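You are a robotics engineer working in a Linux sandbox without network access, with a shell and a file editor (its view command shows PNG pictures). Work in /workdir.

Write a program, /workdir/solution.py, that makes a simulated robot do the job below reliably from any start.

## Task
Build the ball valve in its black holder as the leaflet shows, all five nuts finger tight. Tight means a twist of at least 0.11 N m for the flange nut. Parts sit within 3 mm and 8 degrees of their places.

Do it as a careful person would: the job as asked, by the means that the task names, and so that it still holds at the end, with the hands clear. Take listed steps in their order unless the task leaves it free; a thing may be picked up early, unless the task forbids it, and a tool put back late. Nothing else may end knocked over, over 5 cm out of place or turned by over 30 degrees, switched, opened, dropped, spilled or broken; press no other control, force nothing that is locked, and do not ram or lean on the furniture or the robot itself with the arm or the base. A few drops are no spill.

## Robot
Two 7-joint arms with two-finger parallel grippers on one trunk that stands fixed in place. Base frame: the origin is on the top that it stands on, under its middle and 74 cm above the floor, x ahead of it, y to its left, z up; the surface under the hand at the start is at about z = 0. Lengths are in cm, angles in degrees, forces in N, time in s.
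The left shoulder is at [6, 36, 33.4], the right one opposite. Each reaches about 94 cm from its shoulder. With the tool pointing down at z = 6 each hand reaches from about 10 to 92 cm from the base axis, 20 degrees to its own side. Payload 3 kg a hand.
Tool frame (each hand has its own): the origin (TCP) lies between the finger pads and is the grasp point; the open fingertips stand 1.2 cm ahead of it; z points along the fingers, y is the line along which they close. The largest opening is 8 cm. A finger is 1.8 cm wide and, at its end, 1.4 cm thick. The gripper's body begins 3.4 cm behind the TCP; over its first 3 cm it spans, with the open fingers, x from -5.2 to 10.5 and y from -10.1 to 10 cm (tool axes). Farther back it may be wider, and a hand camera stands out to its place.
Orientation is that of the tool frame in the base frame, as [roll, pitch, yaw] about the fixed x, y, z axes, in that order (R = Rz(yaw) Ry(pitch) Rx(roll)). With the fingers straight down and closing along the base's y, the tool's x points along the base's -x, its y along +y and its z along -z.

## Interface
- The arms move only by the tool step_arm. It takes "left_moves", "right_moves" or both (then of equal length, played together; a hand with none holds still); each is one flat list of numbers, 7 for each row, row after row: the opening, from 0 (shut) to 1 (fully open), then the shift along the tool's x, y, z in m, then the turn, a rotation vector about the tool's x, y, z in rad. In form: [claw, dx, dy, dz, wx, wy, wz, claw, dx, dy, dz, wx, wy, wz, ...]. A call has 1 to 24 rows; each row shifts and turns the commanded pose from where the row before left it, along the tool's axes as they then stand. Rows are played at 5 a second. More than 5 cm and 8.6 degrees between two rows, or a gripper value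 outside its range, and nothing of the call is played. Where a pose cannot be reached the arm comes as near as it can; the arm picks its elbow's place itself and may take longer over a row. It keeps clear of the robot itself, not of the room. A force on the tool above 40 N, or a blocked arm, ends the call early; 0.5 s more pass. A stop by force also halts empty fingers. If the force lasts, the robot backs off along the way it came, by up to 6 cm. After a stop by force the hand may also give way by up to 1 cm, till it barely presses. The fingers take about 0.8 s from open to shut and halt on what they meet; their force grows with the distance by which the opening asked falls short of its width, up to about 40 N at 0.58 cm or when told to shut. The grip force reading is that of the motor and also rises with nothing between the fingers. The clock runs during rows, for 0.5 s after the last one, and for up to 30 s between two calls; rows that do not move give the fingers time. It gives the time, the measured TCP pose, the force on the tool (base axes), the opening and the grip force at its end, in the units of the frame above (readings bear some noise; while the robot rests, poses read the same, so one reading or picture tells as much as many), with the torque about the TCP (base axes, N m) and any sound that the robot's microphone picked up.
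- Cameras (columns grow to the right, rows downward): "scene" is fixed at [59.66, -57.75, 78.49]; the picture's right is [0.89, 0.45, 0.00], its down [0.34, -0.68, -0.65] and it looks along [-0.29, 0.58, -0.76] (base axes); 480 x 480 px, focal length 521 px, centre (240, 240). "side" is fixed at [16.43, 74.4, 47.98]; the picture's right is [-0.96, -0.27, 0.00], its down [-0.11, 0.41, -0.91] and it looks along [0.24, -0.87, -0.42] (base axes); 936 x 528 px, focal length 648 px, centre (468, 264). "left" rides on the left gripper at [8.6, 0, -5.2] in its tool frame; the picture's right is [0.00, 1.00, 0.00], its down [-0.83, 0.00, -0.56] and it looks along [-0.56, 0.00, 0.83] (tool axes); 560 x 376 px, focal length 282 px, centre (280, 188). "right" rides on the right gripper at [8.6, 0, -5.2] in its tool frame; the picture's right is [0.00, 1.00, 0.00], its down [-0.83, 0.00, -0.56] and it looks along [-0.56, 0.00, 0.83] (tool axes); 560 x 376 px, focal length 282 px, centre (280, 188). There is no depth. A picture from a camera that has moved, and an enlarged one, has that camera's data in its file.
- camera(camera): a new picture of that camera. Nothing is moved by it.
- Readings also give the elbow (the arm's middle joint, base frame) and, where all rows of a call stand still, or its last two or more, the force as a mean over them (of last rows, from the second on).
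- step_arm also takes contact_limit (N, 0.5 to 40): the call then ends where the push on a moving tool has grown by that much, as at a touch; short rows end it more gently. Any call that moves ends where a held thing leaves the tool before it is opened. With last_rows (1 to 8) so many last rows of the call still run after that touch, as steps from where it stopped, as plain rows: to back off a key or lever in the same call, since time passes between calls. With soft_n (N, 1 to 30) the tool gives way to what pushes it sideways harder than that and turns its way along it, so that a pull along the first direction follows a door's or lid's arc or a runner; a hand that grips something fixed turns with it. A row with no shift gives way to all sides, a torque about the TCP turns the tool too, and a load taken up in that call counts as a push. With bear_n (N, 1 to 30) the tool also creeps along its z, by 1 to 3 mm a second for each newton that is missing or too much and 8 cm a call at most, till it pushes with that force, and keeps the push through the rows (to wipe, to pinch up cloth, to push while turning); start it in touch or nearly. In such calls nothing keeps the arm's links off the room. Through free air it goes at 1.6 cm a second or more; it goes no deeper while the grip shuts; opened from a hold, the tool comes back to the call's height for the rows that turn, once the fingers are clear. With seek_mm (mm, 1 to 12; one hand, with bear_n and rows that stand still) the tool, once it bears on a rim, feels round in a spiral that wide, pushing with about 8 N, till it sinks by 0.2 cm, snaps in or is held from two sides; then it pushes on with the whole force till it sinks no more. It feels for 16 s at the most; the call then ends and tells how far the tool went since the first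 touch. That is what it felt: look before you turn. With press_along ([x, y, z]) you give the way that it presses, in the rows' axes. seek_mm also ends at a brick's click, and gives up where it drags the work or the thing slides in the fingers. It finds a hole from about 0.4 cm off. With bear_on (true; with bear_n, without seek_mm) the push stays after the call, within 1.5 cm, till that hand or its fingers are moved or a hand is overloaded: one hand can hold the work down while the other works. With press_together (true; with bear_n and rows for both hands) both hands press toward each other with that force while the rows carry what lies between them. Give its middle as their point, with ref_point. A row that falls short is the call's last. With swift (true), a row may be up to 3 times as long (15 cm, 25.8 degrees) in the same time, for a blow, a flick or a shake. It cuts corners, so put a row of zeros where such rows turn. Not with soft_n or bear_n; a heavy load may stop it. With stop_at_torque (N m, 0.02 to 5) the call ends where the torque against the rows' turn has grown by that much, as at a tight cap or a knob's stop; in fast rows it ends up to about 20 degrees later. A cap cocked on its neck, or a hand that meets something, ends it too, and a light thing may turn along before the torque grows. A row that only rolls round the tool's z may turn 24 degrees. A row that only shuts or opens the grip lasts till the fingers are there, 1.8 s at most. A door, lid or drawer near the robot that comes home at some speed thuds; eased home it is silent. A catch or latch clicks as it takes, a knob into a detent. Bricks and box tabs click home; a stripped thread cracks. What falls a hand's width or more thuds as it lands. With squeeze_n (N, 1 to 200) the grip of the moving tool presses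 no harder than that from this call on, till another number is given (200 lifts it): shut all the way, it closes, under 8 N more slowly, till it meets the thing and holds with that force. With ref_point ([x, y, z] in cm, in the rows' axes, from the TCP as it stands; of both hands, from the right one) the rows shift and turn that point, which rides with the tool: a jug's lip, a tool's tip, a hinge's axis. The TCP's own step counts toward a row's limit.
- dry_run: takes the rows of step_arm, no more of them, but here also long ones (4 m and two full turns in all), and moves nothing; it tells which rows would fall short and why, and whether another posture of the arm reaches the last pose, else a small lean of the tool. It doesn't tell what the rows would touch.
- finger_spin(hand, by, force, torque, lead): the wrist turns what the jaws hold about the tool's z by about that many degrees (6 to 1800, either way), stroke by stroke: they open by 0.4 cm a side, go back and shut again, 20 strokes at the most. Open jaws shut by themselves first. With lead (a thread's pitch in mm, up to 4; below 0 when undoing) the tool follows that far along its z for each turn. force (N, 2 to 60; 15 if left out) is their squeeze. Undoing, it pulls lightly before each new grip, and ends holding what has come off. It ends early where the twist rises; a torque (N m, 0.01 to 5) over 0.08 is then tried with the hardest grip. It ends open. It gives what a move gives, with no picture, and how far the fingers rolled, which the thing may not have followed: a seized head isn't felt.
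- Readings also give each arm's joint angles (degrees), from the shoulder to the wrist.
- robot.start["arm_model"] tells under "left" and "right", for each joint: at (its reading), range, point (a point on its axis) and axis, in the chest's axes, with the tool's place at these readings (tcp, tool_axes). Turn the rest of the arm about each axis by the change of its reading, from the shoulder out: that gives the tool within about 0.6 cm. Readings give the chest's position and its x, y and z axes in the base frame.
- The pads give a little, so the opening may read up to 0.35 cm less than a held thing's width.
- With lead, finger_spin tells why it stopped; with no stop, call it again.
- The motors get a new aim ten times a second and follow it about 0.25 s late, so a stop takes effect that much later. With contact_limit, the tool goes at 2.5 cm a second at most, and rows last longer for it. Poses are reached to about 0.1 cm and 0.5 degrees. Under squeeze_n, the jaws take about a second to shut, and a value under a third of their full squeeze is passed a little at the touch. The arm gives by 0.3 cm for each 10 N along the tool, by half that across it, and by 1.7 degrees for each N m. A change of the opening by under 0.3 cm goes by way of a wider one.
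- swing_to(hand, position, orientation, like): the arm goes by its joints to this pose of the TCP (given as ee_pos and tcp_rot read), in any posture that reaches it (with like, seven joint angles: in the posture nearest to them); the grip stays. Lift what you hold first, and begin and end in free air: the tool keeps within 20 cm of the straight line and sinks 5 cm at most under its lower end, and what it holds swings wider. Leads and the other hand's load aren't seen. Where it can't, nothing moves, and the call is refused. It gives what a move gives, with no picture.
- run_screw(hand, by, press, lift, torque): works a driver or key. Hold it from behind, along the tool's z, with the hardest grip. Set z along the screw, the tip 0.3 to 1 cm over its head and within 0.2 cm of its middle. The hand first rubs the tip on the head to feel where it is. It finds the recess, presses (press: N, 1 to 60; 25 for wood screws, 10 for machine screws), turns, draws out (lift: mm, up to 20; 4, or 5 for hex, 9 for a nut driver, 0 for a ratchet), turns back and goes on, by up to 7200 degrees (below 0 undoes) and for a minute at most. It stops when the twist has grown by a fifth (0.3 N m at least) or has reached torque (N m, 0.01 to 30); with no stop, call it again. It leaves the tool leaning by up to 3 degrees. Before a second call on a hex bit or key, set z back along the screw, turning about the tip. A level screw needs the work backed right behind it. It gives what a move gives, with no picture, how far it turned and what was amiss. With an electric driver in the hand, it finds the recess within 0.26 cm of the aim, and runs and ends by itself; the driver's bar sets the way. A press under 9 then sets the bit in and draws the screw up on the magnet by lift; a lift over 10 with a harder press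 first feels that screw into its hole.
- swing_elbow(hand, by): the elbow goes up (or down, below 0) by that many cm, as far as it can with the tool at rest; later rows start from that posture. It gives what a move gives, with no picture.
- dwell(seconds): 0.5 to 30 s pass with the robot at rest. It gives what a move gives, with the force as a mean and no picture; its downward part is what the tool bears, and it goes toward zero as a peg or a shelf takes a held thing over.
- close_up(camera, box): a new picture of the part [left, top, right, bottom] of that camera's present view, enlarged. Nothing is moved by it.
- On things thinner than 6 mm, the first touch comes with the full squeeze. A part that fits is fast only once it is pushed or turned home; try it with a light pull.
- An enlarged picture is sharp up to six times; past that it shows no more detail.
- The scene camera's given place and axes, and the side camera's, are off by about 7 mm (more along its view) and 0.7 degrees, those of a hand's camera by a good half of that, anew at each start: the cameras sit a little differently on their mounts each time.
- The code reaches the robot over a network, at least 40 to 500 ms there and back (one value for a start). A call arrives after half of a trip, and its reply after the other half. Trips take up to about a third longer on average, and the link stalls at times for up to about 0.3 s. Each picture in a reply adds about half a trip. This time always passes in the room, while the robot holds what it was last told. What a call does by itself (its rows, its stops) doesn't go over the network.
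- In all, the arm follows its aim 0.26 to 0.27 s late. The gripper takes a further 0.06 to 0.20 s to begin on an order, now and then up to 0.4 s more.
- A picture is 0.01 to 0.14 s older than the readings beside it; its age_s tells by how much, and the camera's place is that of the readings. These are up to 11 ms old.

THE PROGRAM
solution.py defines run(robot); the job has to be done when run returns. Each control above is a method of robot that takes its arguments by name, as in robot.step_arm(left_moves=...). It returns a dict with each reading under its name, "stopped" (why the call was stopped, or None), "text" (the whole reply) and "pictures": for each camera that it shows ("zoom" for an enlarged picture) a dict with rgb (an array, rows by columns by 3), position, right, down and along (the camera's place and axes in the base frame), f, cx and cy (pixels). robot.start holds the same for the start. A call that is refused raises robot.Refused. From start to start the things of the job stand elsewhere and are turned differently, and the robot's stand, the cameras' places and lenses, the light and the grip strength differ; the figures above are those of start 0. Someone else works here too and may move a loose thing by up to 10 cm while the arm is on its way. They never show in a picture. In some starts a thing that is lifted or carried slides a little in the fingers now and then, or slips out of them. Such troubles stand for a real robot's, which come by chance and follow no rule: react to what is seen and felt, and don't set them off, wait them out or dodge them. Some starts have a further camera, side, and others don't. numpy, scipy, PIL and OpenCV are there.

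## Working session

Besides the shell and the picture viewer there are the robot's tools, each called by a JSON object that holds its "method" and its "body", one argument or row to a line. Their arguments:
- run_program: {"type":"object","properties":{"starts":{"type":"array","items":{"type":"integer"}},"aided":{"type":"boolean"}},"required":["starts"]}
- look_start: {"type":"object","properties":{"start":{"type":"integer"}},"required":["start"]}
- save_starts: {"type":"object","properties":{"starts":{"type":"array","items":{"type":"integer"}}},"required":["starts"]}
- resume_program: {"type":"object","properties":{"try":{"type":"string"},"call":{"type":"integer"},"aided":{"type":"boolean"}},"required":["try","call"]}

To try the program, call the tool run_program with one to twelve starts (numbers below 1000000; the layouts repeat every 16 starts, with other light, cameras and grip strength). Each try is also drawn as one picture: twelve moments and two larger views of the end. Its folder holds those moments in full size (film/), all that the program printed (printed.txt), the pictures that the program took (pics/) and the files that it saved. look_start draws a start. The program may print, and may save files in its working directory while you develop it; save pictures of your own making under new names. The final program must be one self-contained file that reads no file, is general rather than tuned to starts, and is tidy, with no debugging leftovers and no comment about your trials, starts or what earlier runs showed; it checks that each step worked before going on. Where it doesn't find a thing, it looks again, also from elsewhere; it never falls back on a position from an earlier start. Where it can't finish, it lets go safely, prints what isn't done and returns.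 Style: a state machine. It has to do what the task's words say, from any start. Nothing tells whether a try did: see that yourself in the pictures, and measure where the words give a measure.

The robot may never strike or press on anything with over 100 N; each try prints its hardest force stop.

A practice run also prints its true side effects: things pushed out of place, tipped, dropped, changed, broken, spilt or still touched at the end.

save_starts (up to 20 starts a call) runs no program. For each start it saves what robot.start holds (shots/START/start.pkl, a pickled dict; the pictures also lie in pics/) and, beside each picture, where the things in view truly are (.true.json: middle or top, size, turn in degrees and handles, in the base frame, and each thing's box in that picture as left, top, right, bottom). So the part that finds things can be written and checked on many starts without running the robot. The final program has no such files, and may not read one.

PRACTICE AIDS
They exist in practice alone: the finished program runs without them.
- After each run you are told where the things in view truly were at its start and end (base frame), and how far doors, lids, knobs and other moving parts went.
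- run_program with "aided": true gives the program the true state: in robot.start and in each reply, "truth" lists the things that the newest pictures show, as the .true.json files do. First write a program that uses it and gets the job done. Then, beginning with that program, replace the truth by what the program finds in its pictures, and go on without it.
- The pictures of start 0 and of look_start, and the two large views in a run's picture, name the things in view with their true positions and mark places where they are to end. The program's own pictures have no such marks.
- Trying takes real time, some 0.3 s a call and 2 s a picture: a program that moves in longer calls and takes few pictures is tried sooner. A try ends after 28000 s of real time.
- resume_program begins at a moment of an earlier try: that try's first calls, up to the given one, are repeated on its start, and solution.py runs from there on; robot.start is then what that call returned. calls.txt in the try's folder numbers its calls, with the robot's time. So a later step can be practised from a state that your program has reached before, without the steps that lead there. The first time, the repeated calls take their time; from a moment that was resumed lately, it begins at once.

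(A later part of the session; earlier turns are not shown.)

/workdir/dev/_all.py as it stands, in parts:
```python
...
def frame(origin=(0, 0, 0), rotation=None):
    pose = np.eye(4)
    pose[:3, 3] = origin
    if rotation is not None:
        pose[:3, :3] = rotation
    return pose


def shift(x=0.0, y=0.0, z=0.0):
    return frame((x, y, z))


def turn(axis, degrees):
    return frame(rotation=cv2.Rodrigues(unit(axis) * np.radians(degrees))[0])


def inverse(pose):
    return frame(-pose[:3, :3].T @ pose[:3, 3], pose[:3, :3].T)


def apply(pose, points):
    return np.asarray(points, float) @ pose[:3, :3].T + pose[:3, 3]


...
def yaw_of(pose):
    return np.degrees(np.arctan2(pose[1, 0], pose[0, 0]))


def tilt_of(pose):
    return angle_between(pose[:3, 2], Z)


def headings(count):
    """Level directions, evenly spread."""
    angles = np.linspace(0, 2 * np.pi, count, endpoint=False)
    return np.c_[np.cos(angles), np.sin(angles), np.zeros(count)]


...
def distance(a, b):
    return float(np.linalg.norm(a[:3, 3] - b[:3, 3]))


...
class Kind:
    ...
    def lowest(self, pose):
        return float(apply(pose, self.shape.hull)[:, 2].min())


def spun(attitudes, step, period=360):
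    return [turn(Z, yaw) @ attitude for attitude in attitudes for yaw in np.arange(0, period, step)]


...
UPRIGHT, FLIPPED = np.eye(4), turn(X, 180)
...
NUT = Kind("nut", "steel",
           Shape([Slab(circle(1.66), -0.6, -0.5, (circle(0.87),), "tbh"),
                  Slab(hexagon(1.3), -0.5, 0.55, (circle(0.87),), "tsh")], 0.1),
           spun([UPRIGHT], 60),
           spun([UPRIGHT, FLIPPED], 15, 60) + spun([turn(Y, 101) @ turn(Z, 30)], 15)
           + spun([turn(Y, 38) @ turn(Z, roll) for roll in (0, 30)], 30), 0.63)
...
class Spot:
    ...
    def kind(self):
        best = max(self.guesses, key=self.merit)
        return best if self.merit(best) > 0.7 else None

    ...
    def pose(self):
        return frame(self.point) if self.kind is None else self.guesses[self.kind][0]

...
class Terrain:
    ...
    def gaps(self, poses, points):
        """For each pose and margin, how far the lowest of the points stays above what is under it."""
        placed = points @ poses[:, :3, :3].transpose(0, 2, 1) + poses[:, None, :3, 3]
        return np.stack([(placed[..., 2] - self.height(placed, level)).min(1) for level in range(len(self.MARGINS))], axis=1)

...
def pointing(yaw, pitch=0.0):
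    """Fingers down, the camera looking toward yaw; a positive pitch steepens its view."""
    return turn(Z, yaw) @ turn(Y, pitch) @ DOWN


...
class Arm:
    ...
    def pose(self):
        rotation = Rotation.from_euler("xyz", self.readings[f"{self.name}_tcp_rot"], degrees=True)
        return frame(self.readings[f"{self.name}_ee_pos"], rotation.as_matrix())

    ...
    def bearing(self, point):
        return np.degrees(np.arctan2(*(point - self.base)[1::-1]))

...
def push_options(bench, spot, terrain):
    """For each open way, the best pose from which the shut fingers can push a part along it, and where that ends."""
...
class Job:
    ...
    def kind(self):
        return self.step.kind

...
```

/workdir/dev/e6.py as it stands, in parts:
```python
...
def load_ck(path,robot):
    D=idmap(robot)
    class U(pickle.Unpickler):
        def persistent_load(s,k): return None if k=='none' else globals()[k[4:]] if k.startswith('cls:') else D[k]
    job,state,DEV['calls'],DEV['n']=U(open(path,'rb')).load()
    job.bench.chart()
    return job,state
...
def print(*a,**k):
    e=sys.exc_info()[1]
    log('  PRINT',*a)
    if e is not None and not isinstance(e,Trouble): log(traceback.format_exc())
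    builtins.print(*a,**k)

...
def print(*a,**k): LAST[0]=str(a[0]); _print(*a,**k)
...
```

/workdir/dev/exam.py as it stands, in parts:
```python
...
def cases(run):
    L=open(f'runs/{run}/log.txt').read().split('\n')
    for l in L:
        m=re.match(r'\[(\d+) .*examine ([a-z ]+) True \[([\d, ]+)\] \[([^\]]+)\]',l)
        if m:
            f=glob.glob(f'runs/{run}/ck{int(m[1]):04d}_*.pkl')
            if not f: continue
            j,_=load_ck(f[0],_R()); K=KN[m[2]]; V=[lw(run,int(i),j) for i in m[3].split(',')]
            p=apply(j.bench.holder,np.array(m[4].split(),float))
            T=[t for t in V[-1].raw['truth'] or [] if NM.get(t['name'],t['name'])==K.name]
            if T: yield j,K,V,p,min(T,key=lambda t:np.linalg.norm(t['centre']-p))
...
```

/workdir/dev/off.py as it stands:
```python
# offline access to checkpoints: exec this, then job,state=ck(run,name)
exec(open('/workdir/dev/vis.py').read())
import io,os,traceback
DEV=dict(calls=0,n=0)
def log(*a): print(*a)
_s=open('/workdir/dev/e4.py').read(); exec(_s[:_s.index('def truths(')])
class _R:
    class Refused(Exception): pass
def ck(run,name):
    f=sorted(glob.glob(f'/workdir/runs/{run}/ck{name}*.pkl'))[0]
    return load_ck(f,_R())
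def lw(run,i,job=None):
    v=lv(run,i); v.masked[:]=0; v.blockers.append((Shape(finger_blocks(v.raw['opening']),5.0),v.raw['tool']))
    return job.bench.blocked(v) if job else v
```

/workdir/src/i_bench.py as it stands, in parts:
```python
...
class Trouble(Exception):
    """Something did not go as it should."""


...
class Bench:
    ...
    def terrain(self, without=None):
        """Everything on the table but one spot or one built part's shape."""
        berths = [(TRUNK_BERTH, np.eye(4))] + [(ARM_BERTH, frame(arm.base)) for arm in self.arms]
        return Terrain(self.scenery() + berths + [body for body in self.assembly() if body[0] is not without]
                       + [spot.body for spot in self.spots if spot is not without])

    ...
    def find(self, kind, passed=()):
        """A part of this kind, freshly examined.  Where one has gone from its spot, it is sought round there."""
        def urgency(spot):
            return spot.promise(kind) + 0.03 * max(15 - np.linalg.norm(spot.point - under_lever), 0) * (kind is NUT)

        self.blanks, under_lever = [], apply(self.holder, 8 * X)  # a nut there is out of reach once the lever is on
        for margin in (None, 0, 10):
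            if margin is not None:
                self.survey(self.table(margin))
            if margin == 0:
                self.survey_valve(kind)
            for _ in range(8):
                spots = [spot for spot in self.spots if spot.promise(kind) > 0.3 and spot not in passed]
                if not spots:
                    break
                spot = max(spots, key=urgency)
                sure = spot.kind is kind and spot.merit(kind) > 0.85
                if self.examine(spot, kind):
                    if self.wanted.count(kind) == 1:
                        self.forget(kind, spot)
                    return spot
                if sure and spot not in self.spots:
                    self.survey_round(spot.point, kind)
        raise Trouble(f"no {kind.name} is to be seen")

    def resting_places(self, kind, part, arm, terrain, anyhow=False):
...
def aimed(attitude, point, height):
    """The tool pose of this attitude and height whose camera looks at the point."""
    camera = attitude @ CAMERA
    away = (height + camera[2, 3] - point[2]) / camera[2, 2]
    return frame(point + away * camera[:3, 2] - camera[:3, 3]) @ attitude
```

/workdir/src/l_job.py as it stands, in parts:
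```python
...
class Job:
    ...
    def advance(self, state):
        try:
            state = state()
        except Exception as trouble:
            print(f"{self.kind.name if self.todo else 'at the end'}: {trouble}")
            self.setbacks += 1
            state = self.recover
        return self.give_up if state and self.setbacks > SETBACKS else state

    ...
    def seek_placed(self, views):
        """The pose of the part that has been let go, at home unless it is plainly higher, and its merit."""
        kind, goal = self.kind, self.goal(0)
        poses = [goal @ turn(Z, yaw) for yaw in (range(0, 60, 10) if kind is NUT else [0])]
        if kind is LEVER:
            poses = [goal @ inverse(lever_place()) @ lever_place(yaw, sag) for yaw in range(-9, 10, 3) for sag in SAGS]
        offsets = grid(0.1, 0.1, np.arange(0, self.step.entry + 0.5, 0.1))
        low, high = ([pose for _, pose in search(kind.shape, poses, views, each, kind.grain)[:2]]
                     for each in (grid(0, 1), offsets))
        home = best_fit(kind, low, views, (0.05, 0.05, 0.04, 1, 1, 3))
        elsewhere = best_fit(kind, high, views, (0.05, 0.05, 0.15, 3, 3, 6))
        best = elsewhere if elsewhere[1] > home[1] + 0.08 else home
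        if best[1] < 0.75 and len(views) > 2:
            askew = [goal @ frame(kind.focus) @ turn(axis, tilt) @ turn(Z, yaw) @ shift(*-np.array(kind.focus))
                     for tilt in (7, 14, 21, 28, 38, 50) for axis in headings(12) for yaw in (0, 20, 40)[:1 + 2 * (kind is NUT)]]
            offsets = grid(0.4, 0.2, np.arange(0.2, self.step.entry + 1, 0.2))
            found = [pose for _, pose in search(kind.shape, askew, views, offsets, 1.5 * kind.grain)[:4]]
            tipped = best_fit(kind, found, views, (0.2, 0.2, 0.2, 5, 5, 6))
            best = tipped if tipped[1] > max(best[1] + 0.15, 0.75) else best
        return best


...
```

```bash
cd /workdir; export OMP_NUM_THREADS=1; ls runs/030_start83 | grep -E "ck01[4-7]|ck10[7-9]" | tr '\n' ' '; ls runs/030_start88 | grep -E "ck10[5-6]"| tr '\n' ' '; cat src/g_terrain.py; sed -n 1,154p src/c_parts.py
```

```text
ck0145_find.pkl ck0149_find.pkl ck0149_pick.pkl ck0153_find.pkl ck0153_pick.pkl ck0153_push.pkl ck0157_find.pkl ck0157_pick.pkl ck0157_push.pkl ck0161_find.pkl ck0161_pick.pkl ck0161_push.pkl ck0165_find.pkl ck0165_pick.pkl ck0165_push.pkl ck0169_find.pkl ck0169_pick.pkl ck0169_push.pkl ck0173_find.pkl ck0173_pick.pkl ck0173_push.pkl ck1077_find.pkl ck1077_pick.pkl ck1083_find.pkl ck1083_pick.pkl ck1083_push.pkl ck1089_find.pkl ck1089_pick.pkl ck1089_push.pkl ck1095_find.pkl ck1095_pick.pkl ck1095_push.pkl ck1053_find.pkl ck1057_find.pkl ck1057_pick.pkl ck1061_find.pkl ck1061_pick.pkl ck1061_push.pkl ck1065_find.pkl ck1065_pick.pkl ck1065_push.pkl ck1069_find.pkl ck1069_finish.pkl ck1069_pick.pkl ck1069_push.pkl # ---------------------------------------------------------------- keeping clear


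def block_points(slab, spacing):
    """Points on a block's front face and along its edges, or all round a cylinder."""
    if slab.outline.radius:
        heights = np.linspace(slab.low, slab.high, 4)
        return np.array([[*xy, z] for xy in slab.outline.sample(spacing)[0] for z in heights])
    low, high = slab.hull().min(0), slab.hull().max(0)
    points = np.array(list(itertools.product(*(np.linspace(a, b, int(np.ceil((b - a) / spacing)) + 1)
                                               for a, b in zip(low, high)))))
    faces = (np.isclose(points, low) | np.isclose(points, high)).sum(1)
    return points[(faces >= 2) | np.isclose(points[:, 2], high[2])]


FINGER_POINTS = np.vstack([block_points(slab, spacing) for slab, spacing in zip(finger_blocks(0.002), (0.3, 0.5, 0.6) * 2)])
BODY_POINTS = np.vstack([block_points(slab, spacing)
                         for slab, spacing in zip(HAND_BLOCKS, (0.6, 1.0, 0.8, 0.8, 0.8, 2.0, 2.5))])


def finger_points(opening):
    return FINGER_POINTS + np.outer(np.sign(FINGER_POINTS[:, 1]) * opening / 2, Y)


class Terrain:
    """Height maps of everything on the table, each grown sideways by one of the margins."""

    MARGINS = (0.1, 0.3, 0.8)
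    CORNER, CELLS, CELL = np.array([-30.0, -105.0]), (1350, 2100), 0.1

    def __init__(self, bodies):
        self.maps = np.zeros((len(self.MARGINS), *self.CELLS), np.float32)
        hulls = [apply(pose, slab.hull()) for shape, pose in bodies for slab in shape.solids]
        for hull in sorted(hulls, key=lambda points: points[:, 2].max()):
            cells = (hull[:, :2] - self.CORNER)[:, ::-1] / self.CELL - 0.5
            polygon = cv2.convexHull(np.round(cells * 16).astype(np.int32))
            for heights, margin in zip(self.maps, self.MARGINS):
                cv2.fillConvexPoly(heights, polygon, hull[:, 2].max(), shift=4)
                cv2.polylines(heights, [polygon], True, hull[:, 2].max(), round(2 * margin / self.CELL) - 1, shift=4)

    def height(self, points, level=0):
        cells = ((np.asarray(points)[..., :2] - self.CORNER) / self.CELL).astype(np.int32)
        return self.maps[level, np.clip(cells[..., 0], 0, self.CELLS[0] - 1), np.clip(cells[..., 1], 0, self.CELLS[1] - 1)]

    def gaps(self, poses, points):
        """For each pose and margin, how far the lowest of the points stays above what is under it."""
        placed = points @ poses[:, :3, :3].transpose(0, 2, 1) + poses[:, None, :3, 3]
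        return np.stack([(placed[..., 2] - self.height(placed, level)).min(1) for level in range(len(self.MARGINS))], axis=1)

    def hand_gaps(self, poses, *openings):
        fingers = np.vstack([finger_points(opening) for opening in openings])
        return np.minimum(self.gaps(poses, fingers), self.gaps(poses, BODY_POINTS) - 0.15)

    def in_sight(self, point, eye):
        ray = point + np.outer(np.arange(3.0, np.linalg.norm(eye - point), 0.5), unit(eye - point))
        return bool((ray[:, 2] > self.height(ray, 2)).all())


# ---------------------------------------------------------------- the holder, its trays and the leaflet
# The holder's frame: x along the pipe, y toward the leaflet, z = 0 on the table.

CORNERS = ((1, 1), (-1, -1), (1, -1), (-1, 1))
STUDS = [(3.5 * a, 1.9 * b) for a, b in CORNERS]
FLANGE = rectangle(9, 5.6, 0.95)
ON_SIDE = turn(Y, 90)


def holder_shape(outlines):
    """The holder with the housing; without outlines, only its round marks count as edges."""
    top = "t" if outlines else ""
    cavity = (rectangle(4.75, 4.2),)
    return Shape([
        Slab(rectangle(15.8, 9.8), 0, 1.3, edges=top),
        Slab(rectangle(5.8, 5.2), 1.3, 5.6, cavity, ""),
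        Slab(FLANGE, 5.55, 6.25, cavity, top + "h" * outlines),
        Slab(hexagon(3.2), 2.4, 5.9, edges="", pose=shift(z=4) @ ON_SIDE),
        Slab(hexagon(3.2), -5.9, -2.4, edges="", pose=shift(z=4) @ ON_SIDE),
        Slab(circle(1.38), 1.3, 2.1, edges="t"),
        *[Slab(circle(0.97, 6.8 * a, 3.8 * b), 1.3, 1.35, edges="t") for a, b in CORNERS],
        *[Slab(circle(0.8, *stud), 6.3, 8.55, edges="s") for stud in STUDS],
        *[Slab(circle(0.6, *stud), 8.5, 8.72, edges="t") for stud in STUDS],
    ], 0.3 if outlines else 0.12)


HOLDER, HOLDER_MARKS = holder_shape(True), holder_shape(False)
LEDGES = Shape([Slab(rectangle(15.8, 9.8), 0, 1.3), Slab(FLANGE, 5.55, 6.25)], 1.0)  # where a fallen part may lie on it


def fittings(*entries):
    return Shape([Slab(outline, 0.8, top) for outline, top in entries], 1.0)


SEAT_RACKS, BALL_CUP = ((-16.5, -6.5), (-23, -6.5)), (-31, -6.5)
TRAYS = Shape([Slab(rectangle(26, 23, x=x), 0, 0.8) for x in (-25.5, 25.5)], 1.0)
RACKS = fittings((rectangle(4.2, 4.6, 0.3, *BALL_CUP), 4.6), *[(rectangle(1.7, 4.9, 0.3, *at), 2.1) for at in SEAT_RACKS])
SHOULDERS = fittings(*[(circle(2.7, -16.5, y), 1.6) for y in (1, 7.5)])  # the levels at which washers lie on their pegs
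PEGS = fittings(*[(rectangle(0.6, 4, 0, x, 4), 1.7) for x in (-29.6, -24.4)],
                (circle(1.5, -16.5, 1), 1.6), (circle(1.15, -16.5, 1), 2.15),
                (circle(1.2, -16.5, 7.5), 1.6), (circle(0.7, -16.5, 7.5), 2.05),
                *[(circle(0.7, 15.9 + 4.8 * k, 1.5), 1.25) for k in range(5)],
                *[(circle(1.1, x, -6), 1.2) for x in (29, 34.5)],
                *[(rectangle(0.6, 1.6, 0, x, 7.75), 1.6) for x in (19, 28.5)],
                *[(circle(0.7, x + 12.2 * a, 10.7 * b), 0.85) for x in (-25.5, 25.5) for a, b in CORNERS])

# The leaflet's frame lies in the middle of its lower edge.
LEAFLET = Shape([Slab(rectangle(42, 30, y=15), -0.3, 0, edges="t", pose=turn(X, 60))], 1.0)
LEAFLET_STAND = Shape([Slab(rectangle(42, 19.5 - y, y=(19.5 + y) / 2), 0, min(1.9 * y + 1.9, 27), edges="")
                       for y in range(14)], 2.0)

# ---------------------------------------------------------------- the robot's own bodies


def block(x, y, z):
    return Slab(rectangle(x[1] - x[0], y[1] - y[0], 0, np.mean(x), np.mean(y)), *z, edges="")


def finger_blocks(opening):
    return [block((-half, half), sorted((side * opening / 2, side * (opening / 2 + thickness))), z)
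            for side in (1, -1)
            for half, thickness, z in ((0.9, 1.48, (-0.6, 1.2)), (1.0, 2.1, (-1.4, -0.6)), (1.1, 2.65, (-3.6, -1.4)))]


HAND_BLOCKS = [
    block((-2.1, 2.1), (-10.1, 10.1), (-6, -3.5)), block((-3.2, 3.2), (-10.1, 10.1), (-11, -6)),
    block((-5.2, -2.8), (-1.6, 1.6), (-8, -4.5)),
    block((2, 8), (-0.8, 0.8), (-9.5, -6.6)), block((7.5, 10.8), (-1.4, 1.4), (-8.2, -4.9)),
    Slab(circle(9.6), -16, -11, edges=""), Slab(circle(15), -30, -15, edges=""),
]
CAMERA = frame((8.63, 0, -5.15), np.array([[0, 1, 0], [-0.8267, 0, -0.5627], [-0.5627, 0, 0.8267]]).T)
TRUNK = Shape([Slab(circle(10), 0, 8), block((-8, 6.5), (-4, 4), (7, 10)), Slab(circle(5), 0, 60)], 2.0)
ARM_FOOT = Shape([Slab(rectangle(24, 19, 7, x=-4), 0, 6), Slab(circle(14), 0, 45)], 2.0)
TRUNK_BERTH, ARM_BERTH = (Shape([Slab(circle(width), 0, 45)], 2.0) for width in (7.2, 20.4))  # the robot keeps out of these

# ---------------------------------------------------------------- the loose parts


@dataclass(eq=False)
class Kind:
    """One sort of part.  Its frame stands upright, with the origin where the part is best recognised."""
    name: str
    colour: str
    shape: Shape
    twins: list  # turns that leave the part looking the same
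    rests: list  # attitudes in which it may be found
    clarity: float  # the share of its edges that a picture usually bears out
    grain: float = 0.07  # how finely its edges are searched for
    focus: tuple = (0, 0, 0)  # the point that has to be put in place most exactly

    @property
    def reach(self):
        return float(np.linalg.norm(self.shape.hull, axis=1).max())

    @property
    def stable(self):
        """The attitudes in which it rests on a level surface."""
        return [rest for rest in self.rests if not 1 < tilt_of(rest) < 85]

    def lowest(self, pose):
        return float(apply(pose, self.shape.hull)[:, 2].min())


def spun(attitudes, step, period=360):
    return [turn(Z, yaw) @ attitude for attitude in attitudes for yaw in np.arange(0, period, step)]


def ring(name, colour, diameter, bore, height, clarity):
    shape = Shape([Slab(circle(diameter), -height / 2, height / 2, (circle(bore),), "tbh" + "s" * (height > 0.5))], 0.1)
    return Kind(name, colour, shape, spun([UPRIGHT, FLIPPED], 15),
                [UPRIGHT] + spun([turn(Y, 20), turn(Y, 40)], 30) + spun([ON_SIDE] * (height > 0.5), 20, 180), clarity)


UPRIGHT, FLIPPED = np.eye(4), turn(X, 180)
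STUD_HOLES = [circle(0.93, *stud) for stud in STUDS]

SEAT = Kind("seat", "white",
            Shape([Slab(rectangle(3.8, 3.8, 0.58), -0.31, 0.31, (circle(2.25),), pose=ON_SIDE)]),
            spun([turn(X, roll) for roll in (0, 90, 180, 270)], 180),
            spun([UPRIGHT], 10, 180) + spun([ON_SIDE], 10, 90), 0.68, 0.1)
BALL = Kind("ball", "steel",
            BallShape([Slab(circle(0.93), -2.39, -1.8, edges="bs"), Slab(circle(1.75), 1.4, 1.83, edges="t"),
                       Slab(circle(1.19), 1.83, 6.54, edges="ts"), Slab(rectangle(0.81, 0.81), 6.54, 7.46, edges="ts"),
                       Slab(circle(0.77), 7.46, 9.15, edges="ts")], 1.81, 1.97),
            spun([UPRIGHT], 180),
            spun([UPRIGHT], 15, 180) + spun([turn(Y, 99) @ turn(Z, roll) for roll in (0, 90)], 7.5), 0.63, 0.14)
THRUST_WASHER = ring("thrust washer", "black", 2.2, 1.3, 0.27, 0.78)
GASKET = Kind("gasket", "green",
              Shape([Slab(FLANGE, -0.1, 0.1, (rectangle(4.5, 3.92), *STUD_HOLES), "th")], 0.2),
              spun([UPRIGHT, FLIPPED], 180), spun([UPRIGHT, turn(Y, 11), turn(Y, -11)], 7.5, 180), 0.8, 0.15)
BONNET = Kind("bonnet", "brass",
              Shape([Slab(FLANGE, -0.75, 0, STUD_HOLES), Slab(circle(2.8), 0, 2.25, (circle(2.06),), "tsh")], 0.2),
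              spun([UPRIGHT], 180), spun([UPRIGHT], 7.5, 180), 0.66, 0.15)
NUT = Kind("nut", "steel",
           Shape([Slab(circle(1.66), -0.6, -0.5, (circle(0.87),), "tbh"),
                  Slab(hexagon(1.3), -0.5, 0.55, (circle(0.87),), "tsh")], 0.1),
           spun([UPRIGHT], 60),
           spun([UPRIGHT, FLIPPED], 15, 60) + spun([turn(Y, 101) @ turn(Z, 30)], 15)
           + spun([turn(Y, 38) @ turn(Z, roll) for roll in (0, 30)], 30), 0.63)
PACKING_RING = ring("packing ring", "white", 2.0, 1.27, 0.74, 0.85)
BUSH = Kind("gland bush", "brass",
            Shape([Slab(circle(1.88), -0.65, -0.15, (circle(1.25),), "bs"),
                   Slab(circle(2.73), -0.15, 0.62, (circle(1.25),))], 0.1),
            spun([UPRIGHT], 15), [UPRIGHT, FLIPPED] + spun([turn(Y, 20), turn(Y, 40), ON_SIDE], 30), 0.83)
HUB = -7.32
LEVER = Kind("lever", "red",
             Shape([Slab(rectangle(7.72, 1.93, 0.25), -0.26, 0.26, edges="tb"),
                    Slab(rectangle(3.2, 1.58, x=-5), -0.18, 0.18, edges="t"),
                    Slab(circle(2.56, HUB), -0.49, 0.49, (rectangle(0.86, 0.86, x=HUB),))], 0.15),
             [UPRIGHT, FLIPPED], spun([UPRIGHT, turn(X, 28), turn(X, -28)], 7.5), 0.7, 0.15, (HUB, 0, 0))
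STEEL_WASHER = ring("steel washer", "steel", 2.15, 0.95, 0.2, 0.85)
KINDS = (SEAT, BALL, THRUST_WASHER, GASKET, BONNET, NUT, PACKING_RING, BUSH, LEVER, STEEL_WASHER)
```

```bash
cd /workdir; export OMP_NUM_THREADS=1; python3 - <<'E'
exec(open('/workdir/dev/off.py').read())
import glob
for run,name in (('030_start83','0153_push'),('030_start83','1083_push'),('030_start88','1061_push')):
    j,_=load_ck(glob.glob(f'runs/{run}/ck{name}*')[0],_R())
    b=j.bench; s=j.spot
    print(run,name,j.kind.name,np.round(s.pose[:3,3],2),'tilt',round(tilt_of(s.pose)),'holder frame',np.round(apply(inverse(b.holder),s.pose[:3,3]),2),'yaw in holder',round(yaw_of(inverse(b.holder)@s.pose)), 'lowest',round(j.kind.lowest(s.pose),2))
    print('  holder',np.round(b.holder[:3,3],1),round(yaw_of(b.holder)))
    print('  near spots',[(x.kind and x.kind.name,np.round(apply(inverse(b.holder),x.pose[:3,3]),1).tolist()) for x in b.spots if distance(x.pose,s.pose)<9 and x is not s])
    t=b.terrain(s)
    hull=j.kind.shape.hull
    print('  free ways',[int(np.round(np.degrees(np.arctan2(w[1],w[0])))) for w in headings(16) if t.gaps(np.array([frame(a*w) for a in range(1,7)])@s.pose,hull)[:,0].min()>=-0.1])
    print('  gap here',t.gaps(s.pose[None],hull))
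    o=push_options(b,s,t); print('  pushes',len(o))
E
```

```text
030_start83 0153_push seat [24.58 31.65  1.09] tilt 90 holder frame [-25.67  -6.41   1.09] yaw in holder 23 lowest 0.78
  holder [31.  6.  0.] -90
  near spots [('ball', [-31.0, -6.5, 3.2]), ('thrust washer', [-25.8, -6.5, 1.4])]
  free ways []
  gap here [[-1.322 -1.322 -1.322]]
  pushes 0
030_start83 1083_push steel washer [34.59 13.42  1.2 ] tilt 7 holder frame [-7.43  3.6   1.2 ] yaw in holder 60 lowest 0.97
  holder [31.  6.  0.] -90
  near spots [('nut', [-13.1, 10.1, 0.7])]
  free ways []
  gap here [[-0.354 -0.375 -0.377]]
  pushes 0
030_start88 1061_push nut [39.23 -3.67  2.05] tilt 101 holder frame [4.67 3.24 2.05] yaw in holder -69 lowest 1.3
  holder [36.  1.  0.] -90
  near spots []
  free ways [0, 23, 45, -90, -67, -45, -23]
  gap here [[ 0.004 -6.044 -8.007]]
  pushes 0
```

```bash
cd /workdir; for r in runs/02[2359]_start* ; do grep -H -B3 -A3 "held thing left" $r/log.txt 2>/dev/null | grep -E "CARRY|PUT_DOWN|INSERT|PICK|left the tool|survey|PRINT" | cut -c1-150 | sed 's/runs\///; s/\/log.txt//' ; done | head -60
```

```text
022_start22:[329 589s]    ! step_arm ['head pan, tilt: [6.2, 61.6]', 'stopped in row 4 (right hand): the held thing left the tool; the co
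022_start26-[243 465s] CARRY gasket cpu 60 real 455 rss 287
022_start26:[245 471s]    ! step_arm ['stopped in row 20 (right hand): the held thing left the tool; the commanded pose is now the measur
022_start26-[254 489s]   survey (array([30.9 , -0.94, 13.36]),) leve1.29(33,-1) bonn0.98(-2,-19) glan1.00(34,13) nut0.97(29,19) nut0.87(4
022_start26-[254 489s]   PRINT gasket: it slipped out
022_start31-[122 234s] PUT_DOWN seat cpu 53 real 301 rss 309
022_start31:[125 238s]    ! swing_to ['heard: thud, thud', 'stopped (left hand): the held thing left the tool; the commanded pose is now 
022_start31-[132 246s]   survey (array([17.85, 13.98, 67.01]),) seat0.80(-23,-6) leve1.21(27,4) bonn1.11(-7,-14) pack1.02(7,-12) glan1.01
022_start31-[132 246s]   PRINT seat: it slipped out
023_start32-[762 1645s] PICK lever cpu 119 real 1804 rss 285
023_start32:[772 1662s]    ! step_arm ['stopped in row 1 (left hand): the held thing left the tool; the commanded pose is now the measure
023_start32-[782 1684s]   survey 145 stee0.82(-16,8) leve1.31(23,-1) nut0.81(36,3)
023_start32-[782 1684s]   PRINT lever: it slipped out
023_start36-[224 352s] PICK gasket cpu 64 real 404 rss 286
023_start36:[233 366s]    ! step_arm ['stopped in row 4 (left hand): the held thing left the tool; the commanded pose is now the measured
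023_start36-[241 376s]   survey 145 leve1.16(28,5) bonn1.01(37,7) pack1.14(1,13) glan0.97(43,-14) nut1.07(3,-13) nut0.96(15,10) nut1.12(2
023_start36-[241 376s]   PRINT gasket: it slipped out
023_start44-[235 418s] CARRY gasket cpu 80 real 462 rss 286
023_start44:[237 421s]    ! step_arm ['stopped in row 8 (right hand): the held thing left the tool; the commanded pose is now the measure
023_start44-[247 442s]   survey 145 leve0.99(25,1) bonn1.13(9,-13) pack0.70(14,11) pack0.70(14,10) nut0.90(0,12) nut0.94(32,-2) nut1.09(-
023_start44-[247 442s]   PRINT gasket: it slipped out
025_start49-[376 688s] PUT_DOWN nut cpu 108 real 889 rss 288
025_start49:[378 704s]    ! step_arm ['heard: thud', 'stopped in row 12 (right hand): the held thing left the tool; the commanded pose is
025_start49-[386 713s]   survey 145 nut0.97(40,-19) stee0.99(-18,9) nut0.81(32,-12) leve1.20(31,7) glan1.03(16,6) nut0.89(36,14) pack1.05
025_start49-[386 713s]   PRINT nut: it slipped out
025_start54-[306 589s]   PRINT gasket: it has shifted in the fingers
025_start54-[306 589s] PUT_DOWN gasket cpu 110 real 664 rss 288
025_start54:[308 596s]    ! step_arm ['heard: thud', 'stopped in row 20 (right hand): the held thing left the tool; the commanded pose is
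025_start54-[316 607s]   survey 145 bonn1.03(1,-18) pack0.90(38,7) nut1.07(39,-3) nut1.14(12,-18) nut1.04(21,-8) nut0.90(-11,2) nut1.03(1
025_start54-[316 607s]   PRINT gasket: it slipped out
025_start55:[245 393s]    ! step_arm ['stopped in row 4 (left hand): the held thing left the tool; the commanded pose is now the measured
025_start55-[253 402s]   survey 145 leve1.13(27,9) bonn0.96(-4,-21) pack1.02(32,15) glan1.15(42,10) nut1.02(31,19) nut1.11(4,11) nut1.01(
025_start55-[253 402s]   PRINT gasket: it slipped out
025_start63:[223 445s]    ! step_arm ['left hand out of reach, approached as far as the arm can: row 1 (row 1: the arm would meet the oth
025_start63-[233 465s]   survey 145 gask1.10(-33,4) leve1.27(27,4) bonn1.19(-7,-14) pack1.12(7,-12) glan1.17(11,2) nut1.17(45,-10) nut1.0
025_start63-[233 465s]   PRINT ball: it slipped out
029_start79-[424 861s] CARRY thrust washer cpu 190 real 745 rss 359
029_start79:[426 865s]    ! step_arm ['stopped in row 12 (right hand): the held thing left the tool; the commanded pose is now the measur
029_start79-[438 890s]   survey 145 gask1.09(-32,5) leve1.34(29,5) nut0.99(44,-10) nut0.98(31,-5) nut0.90(34,-20) nut1.07(18,-21) nut1.03
029_start79-[438 890s]   PRINT thrust washer: it slipped out
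```

```bash
cd /workdir; python3 - <<'E'
from dev.sub import sub
sub('src/i_bench.py','''        for margin in (None, 0, 10):
''','''        for margin in (None, 0, 10, 22):
''')
sub('src/i_bench.py','''        raise Trouble(f"no {kind.name} is to be seen")
''','''        raise Trouble(f"no {kind.name} is to be seen", weight=4)
''')
sub('src/i_bench.py','''    """Something did not go as it should."""
''','''    """Something did not go as it should; weight is how many setbacks that counts as."""

    def __init__(self, message, weight=1):
        super().__init__(message)
        self.weight = weight
''')
sub('src/l_job.py','''            print(f"{self.kind.name if self.todo else 'at the end'}: {trouble}")
            self.setbacks += 1
''','''            print(f"{self.kind.name if self.todo else 'at the end'}: {trouble!s:.200}")
            self.setbacks += getattr(trouble, "weight", 1)
''')
E
cat dev/mk.sh; cat dev/e4.py | cut -c1-200 | head -70; python3 dev/lint.py
```

```text
cd /workdir; cat src/*.py dev/hooks.py $1 > solution.py
python3 dev/smoke.py | tail -${N:-4}
# ---- job hooks
import io, os
NAMES={'valve seat':'seat','valve ball':'ball','bonnet gasket':'gasket','valve bonnet':'bonnet','flange nut':'nut','valve lever':'lever'}
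def idmap(robot):
    D={'robot':robot}
    for i,K in enumerate(KINDS):
        D['k%d'%i]=K; D['s%d'%i]=K.shape
    for i,S in enumerate(STEPS): D['step%d'%i]=S
    for n in 'HOLDER HOLDER_MARKS LEDGES RACKS SHOULDERS PEGS TRAYS LEAFLET_STAND'.split(): D[n]=globals()[n]
    return D
def save_ck(job,state,robot):
    R={id(v):k for k,v in idmap(robot).items()}
    class P(pickle.Pickler):
        def persistent_id(s,o):
            if id(o) in R: return R[id(o)]
            if isinstance(o,Terrain): return 'none'
            if isinstance(o,type) and o.__name__ in globals() and globals()[o.__name__] is o: return 'cls:'+o.__name__
        def reducer_override(s,o):
            if type(o).__name__ in globals() and globals()[type(o).__name__] is type(o) and hasattr(o,'__dict__'):
                d=dict(o.__dict__)
                if isinstance(o,View): d['_gradients']={}; d['_responses']={}
                return object.__new__,(type(o),),d
            return NotImplemented
    rd=job.bench.arms[0].readings; rd.pop('pictures',None)
    with open('ck%04d_%s.pkl'%(DEV['calls'],state),'wb') as f: P(f).dump((job,state,DEV['calls'],DEV['n']))
def load_ck(path,robot):
    D=idmap(robot)
    class U(pickle.Unpickler):
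        def persistent_load(s,k): return None if k=='none' else globals()[k[4:]] if k.startswith('cls:') else D[k]
    job,state,DEV['calls'],DEV['n']=U(open(path,'rb')).load()
    job.bench.chart()
    return job,state
def hf(job,T):
    L=inverse(job.bench.holder)@T; return '%s yaw %.1f tilt %.1f'%(L[:3,3].round(2),yaw_of(L),tilt_of(L))
def truths(job,names=None,near=None,r=8):
    out=[]
    for t in DEV.get('now') or []:
        n=NAMES.get(t['name'],t['name']); c=np.array(t['centre'])
        if (names is None or n in names) and np.linalg.norm((c-near)[:2])<r and 'housing' not in n and 'leaflet' not in n:
            out.append('%s %s y%d t%d'%(n[:6],apply(inverse(job.bench.holder),c).round(1),wrap(t['yaw']-yaw_of(job.bench.holder)),t['tilt']))
    return '; '.join(out)
def wrap_method(cls,name,after):
    f=getattr(cls,name)
    def g(self,*a,**k):
        pre=dict(self.__dict__); r=f(self,*a,**k); after(self,r,pre,*a,**k); return r
    g.__name__=name; setattr(cls,name,g)
JOB=[None]
def _held(j,r,pre):
    d=inverse(pre['held'])@j.held; fo=j.kind.focus
    log('  held v%d'%DEV['n'],'same' if not r else 'MOVED %s rot %s'%((apply(j.held,fo)-apply(pre['held'],fo)).round(2),np.degrees(rotvec(j.held@inverse(pre['held']))).round(1)),apply(j.held,fo).round
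wrap_method(Job,'measure_held',_held)
wrap_method(Job,'measure_stem',lambda j,r,pre,V: BALL.shape in j.bench.built and log('  stem',[v.id for v in V],'top',apply(inverse(j.bench.holder)@j.ball,[0,0,9.15]).round(2),'yaw %.1f'%j.stem_yaw(),
wrap_method(Job,'seek_placed',lambda j,r,pre,V: log('  placed',[v.id for v in V],hf(j,r[0]),'h %.2f merit %.2f'%(j.height(r[0]),r[1]),'|',truths(j,[j.kind.name],r[0][:3,3],5 if j.kind is LEVER else 1.
wrap_method(Spanner,'measure',lambda p,r,pre: log('  nut v%d'%DEV['n'],hf(JOB[0],p.nut),'h %.2f'%p.height,'|',truths(JOB[0],['nut'],p.nut[:3,3],1.5),truths(JOB[0],['ball','lever'],p.nut[:3,3],6) if p.
wrap_method(Spanner,'spin',lambda p,r,pre,*a,**k: log('  spin',a,r))
_tighten=Spanner.tighten
def tighten(p):
    DEV['tq']=[]; r=_tighten(p); log('  tighten',r,'need %.3f given %.0f'%(p.needed,p.given),*DEV.pop('tq')); return r
Spanner.tighten=tighten
_play=Arm.play
def play(a,rows,**o):
    y=yaw_of(a.pose); r=_play(a,rows,**o)
    if 'tq' in DEV and 'stop_at_torque' in o: DEV['tq'].append('rolled %.1f open %.2f G %.0f F %s'%(wrap(y-yaw_of(a.pose)),a.opening,a.readings[a.name+'_grasp_force'],a.readings[a.name+'_contact_force
    return r
Arm.play=play
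wrap_method(Job,'measure_lever',lambda j,r,pre: log('  lever v%d yaw %.1f'%(DEV['n'],r),hf(j,j.bench.built[LEVER.shape][0]),'|',truths(j,['ball','lever'],j.ball[:3,3],6)))
wrap_method(Job,'approach',lambda j,r,pre,O,*p: log('  approach',len(O),None if r is None else '#%d %s cost %.1f lean %.0f yaw %.0f lift %.2f w %.2f'%([o is r for o in O].index(True),r.arm.name,r.cost
wrap_method(Job,'close_on',lambda j,r,pre,reach,part: log('  gripped %.2f'%j.arm.opening,'refit',(part[:3,3]-reach.part[:3,3]).round(2),'err',(inverse(shift(z=reach.lift)@part@inverse(reach.part)@reac
_so=Arm.set_opening
def set_opening(a,o):
unused globals []
unused methods ['weight']
unknown attrs []
long lines [771, 1450, 2605] 2615
```

```bash
cd /workdir; cat src/k_nuts.py; cat src/a_head.py | head -40
```

```text
# ---------------------------------------------------------------- turning nuts

THREAD_PITCH = 0.125
SNUG = 0.1  # the twist, in N m, that ends the quick strokes
TIGHT = 0.17  # the twist that a nut is left with
TIGHT_ENOUGH = 0.12  # what has to do where the fingers keep slipping on the hexagon
PLAY = 7.0  # degrees that the hand rolls on a nut that does not turn till it bears the twist


class Spanner:
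    """A hand that stands round a nut and turns it.  Rolls count clockwise as seen from above."""

    def __init__(self, bench, reach, nut):
        self.bench, self.arm, self.reach, self.nut = bench, reach.arm, reach, nut
        self.needed = TIGHT
        self.given = 0.0  # degrees that the nut has turned under the hardest grip

    @property
    def height(self):
        """Of the nut above its place."""
        return max(self.nut[2, 3] - self.reach.part[2, 3], 0.0)

    def tool(self, roll):
        axis = self.reach.part[:3, 3]
        return shift(z=self.height) @ frame(axis) @ turn(Z, -roll) @ frame(-axis) @ self.reach.tool

    def fasten(self):
        """Run the nut down, tighten it till it has borne the twist twice running, and draw back."""
        self.arm.sink_to(self.tool(-STROKE / 2))
        tries, borne = 3 * (self.height < 0.3), 0  # slow strokes to come, and those that met the twist
        for _ in range(45):
            self.measure()
            if not tries:
                tries = 3 if self.spin(STROKE, 1.1, stop_at_torque=SNUG) else int(self.height < 0.3)
            elif not self.tighten():
                tries, borne = tries - 1, 0
            elif self.height > 0.45:  # jammed on the way down
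                self.spin(-STROKE, 0)
                tries = 0
            elif (borne := borne + 1) == 2:
                self.measure()
                self.arm.move(shift(z=HOVER) @ self.arm.aim)
                return
        raise Trouble("it does not get tight")

    def spin(self, stroke, claw, **options):
        """One turn in quick strokes; says whether they were stopped."""
        arm, rows = self.arm, []
        if angle_of(inverse(arm.pose) @ self.tool(-stroke / 2)) > 3 or distance(arm.pose, self.tool(0)) > 0.04:
            arm.home_in(self.tool(-stroke / 2))
        for opening, degrees, sink in ((claw, stroke, THREAD_PITCH * stroke / 360), (self.reach.opening, -stroke, 0)) * 6:
            arm.claw = opening
            rows += arm.pause() + arm.rolls(degrees, sink)
        stopped = arm.play(rows, **options)
        if stopped:
            arm.set_opening(self.reach.opening)
        return bool(stopped)

    def tighten(self):
        """One slow stroke with the hardest grip, set square on the flats.  Says whether the nut bore the twist."""
        arm = self.arm
        square = yaw_of(self.tool(0) @ inverse(self.reach.grip.tool)) - yaw_of(self.nut)
        arm.home_in(self.tool(wrap(square + 4, 60) - 6))
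        start, arm.claw = arm.pose, 0
        stopped = arm.play(arm.pause(2) + arm.rolls(2.5, 0) * 8, stop_at_torque=self.needed) or ""
        rolled, opening = angle_of(inverse(start) @ arm.pose), arm.opening
        arm.set_opening(self.reach.opening)
        if "torque" not in stopped and opening > self.reach.grip.width + 0.04:  # the corners have forced the fingers apart
            self.needed = max(self.needed - 0.015, TIGHT_ENOUGH)
        else:
            self.given += max(rolled - PLAY, 0)
        return "torque" in stopped and opening > 1

    def measure(self):
        """Follow the nut's height and the turn of its hexagon; the stem may hide it at some rolls."""
        poses = [shift(z=self.height) @ self.reach.part @ turn(Z, yaw) for yaw in range(0, 60, 10)]
        for roll in (None, -STROKE / 2, STROKE / 2, 0):
            if roll is not None:
                self.arm.home_in(self.tool(roll))
            view = self.bench.close_view(self.arm, self.nut[:3, 3], 4.2).without(NUT.shape)
            offsets = grid(0 if roll is None else 0.16, 0.08, np.arange(-0.25, 0.16, 0.04))
            found = search(NUT.shape, poses, [view], offsets, 0.05)[:2]
            nut, worth = best_fit(NUT, [pose for _, pose in found], [view], (0.03, 0.03, 0.1, 0.5, 0.5, 8))
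            if worth > 0.8:
                self.nut = nut
                return
        raise Trouble("it is no longer to be seen")
"""Assemble the ball valve in its holder with two arms.

Lengths are in cm and angles in degrees.  Poses are 4 x 4 matrices in the base frame.
"""
import contextlib
import copy
import functools
import itertools
from dataclasses import dataclass, field, replace

import cv2
import numpy as np
from scipy import ndimage
from scipy.spatial.transform import Rotation

# ---------------------------------------------------------------- geometry

X, Y, Z = np.eye(3)


def unit(v):
    v = np.asarray(v, float)
    return v / np.sqrt((v * v).sum(-1, keepdims=True) + 1e-24)


def frame(origin=(0, 0, 0), rotation=None):
    pose = np.eye(4)
    pose[:3, 3] = origin
    if rotation is not None:
        pose[:3, :3] = rotation
    return pose


def shift(x=0.0, y=0.0, z=0.0):
    return frame((x, y, z))


def turn(axis, degrees):
    return frame(rotation=cv2.Rodrigues(unit(axis) * np.radians(degrees))[0])
```

```bash
cd /workdir; cat src/*.py | awk 'length>125 {print NR": "length": "$0}' | cut -c1-170; cat src/*.py | awk 'length>120' | wc -l
```

```text
771: 126:         poses = [frame(pose[:3, 3], rest[:3, :3]) for rest in kind.rests] + [pose @ roll for roll in spun([UPRIGHT], 10, 180)]
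1450: 126:                 choices = np.array([aimed(pointing(arm.bearing(middle) + yaw + extra, pitch), middle, height) @ shift(y=aside)
2605: 129:                      for tilt in (7, 14, 21, 28, 38, 50) for axis in headings(12) for yaw in (0, 20, 40)[:1 + 2 * (kind is NUT)]]
25
```

```bash
cd /workdir; python3 - <<'E'
from dev.sub import sub
sub('src/e_finding.py','''        poses = [frame(pose[:3, 3], rest[:3, :3]) for rest in kind.rests] + [pose @ roll for roll in spun([UPRIGHT], 10, 180)]
''','''        poses = [frame(pose[:3, 3], rest[:3, :3]) for rest in kind.rests]
        poses += [pose @ roll for roll in spun([UPRIGHT], 10, 180)]
''')
sub('src/i_bench.py','''                choices = np.array([aimed(pointing(arm.bearing(middle) + yaw + extra, pitch), middle, height) @ shift(y=aside)
                                    for extra in (0, -20, 20, -40, 40)])
''','''                yaws = arm.bearing(middle) + yaw + np.array([0, -20, 20, -40, 40])
                choices = np.array([aimed(pointing(each, pitch), middle, height) @ shift(y=aside) for each in yaws])
''')
sub('src/l_job.py','''            askew = [goal @ frame(kind.focus) @ turn(axis, tilt) @ turn(Z, yaw) @ shift(*-np.array(kind.focus))
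                     for tilt in (7, 14, 21, 28, 38, 50) for axis in headings(12) for yaw in (0, 20, 40)[:1 + 2 * (kind is NUT)]]
''','''            yaws = (0, 20, 40) if kind is NUT else (0,)
            askew = [goal @ frame(kind.focus) @ turn(axis, tilt) @ turn(Z, yaw) @ shift(*-np.array(kind.focus))
                     for tilt in (7, 14, 21, 28, 38, 50) for axis in headings(12) for yaw in yaws]
''')
E
cat dev/resume.txt 2>/dev/null; rm -f dev/resume.txt; sh dev/mk.sh dev/e4.py; rm -rf dev/src_ctx13; cp -r src dev/src_ctx13; df -h /workdir | tail -1; free -m | head -2
```

```text
/workdir/runs/025_start54/ck0294_pick.pkl 1
/workdir/runs/025_start63/ck0284_pick.pkl 1

[7 0s] RECOVER seat cpu 1 real 0 rss 103
[7 0s]   PRINT left: 15 sim 0 cpu 1

/dev/vda        252G   36G   46G  45% /
               total        used        free      shared  buff/cache   available
Mem:            3984         467        3282          13         524        3517
```

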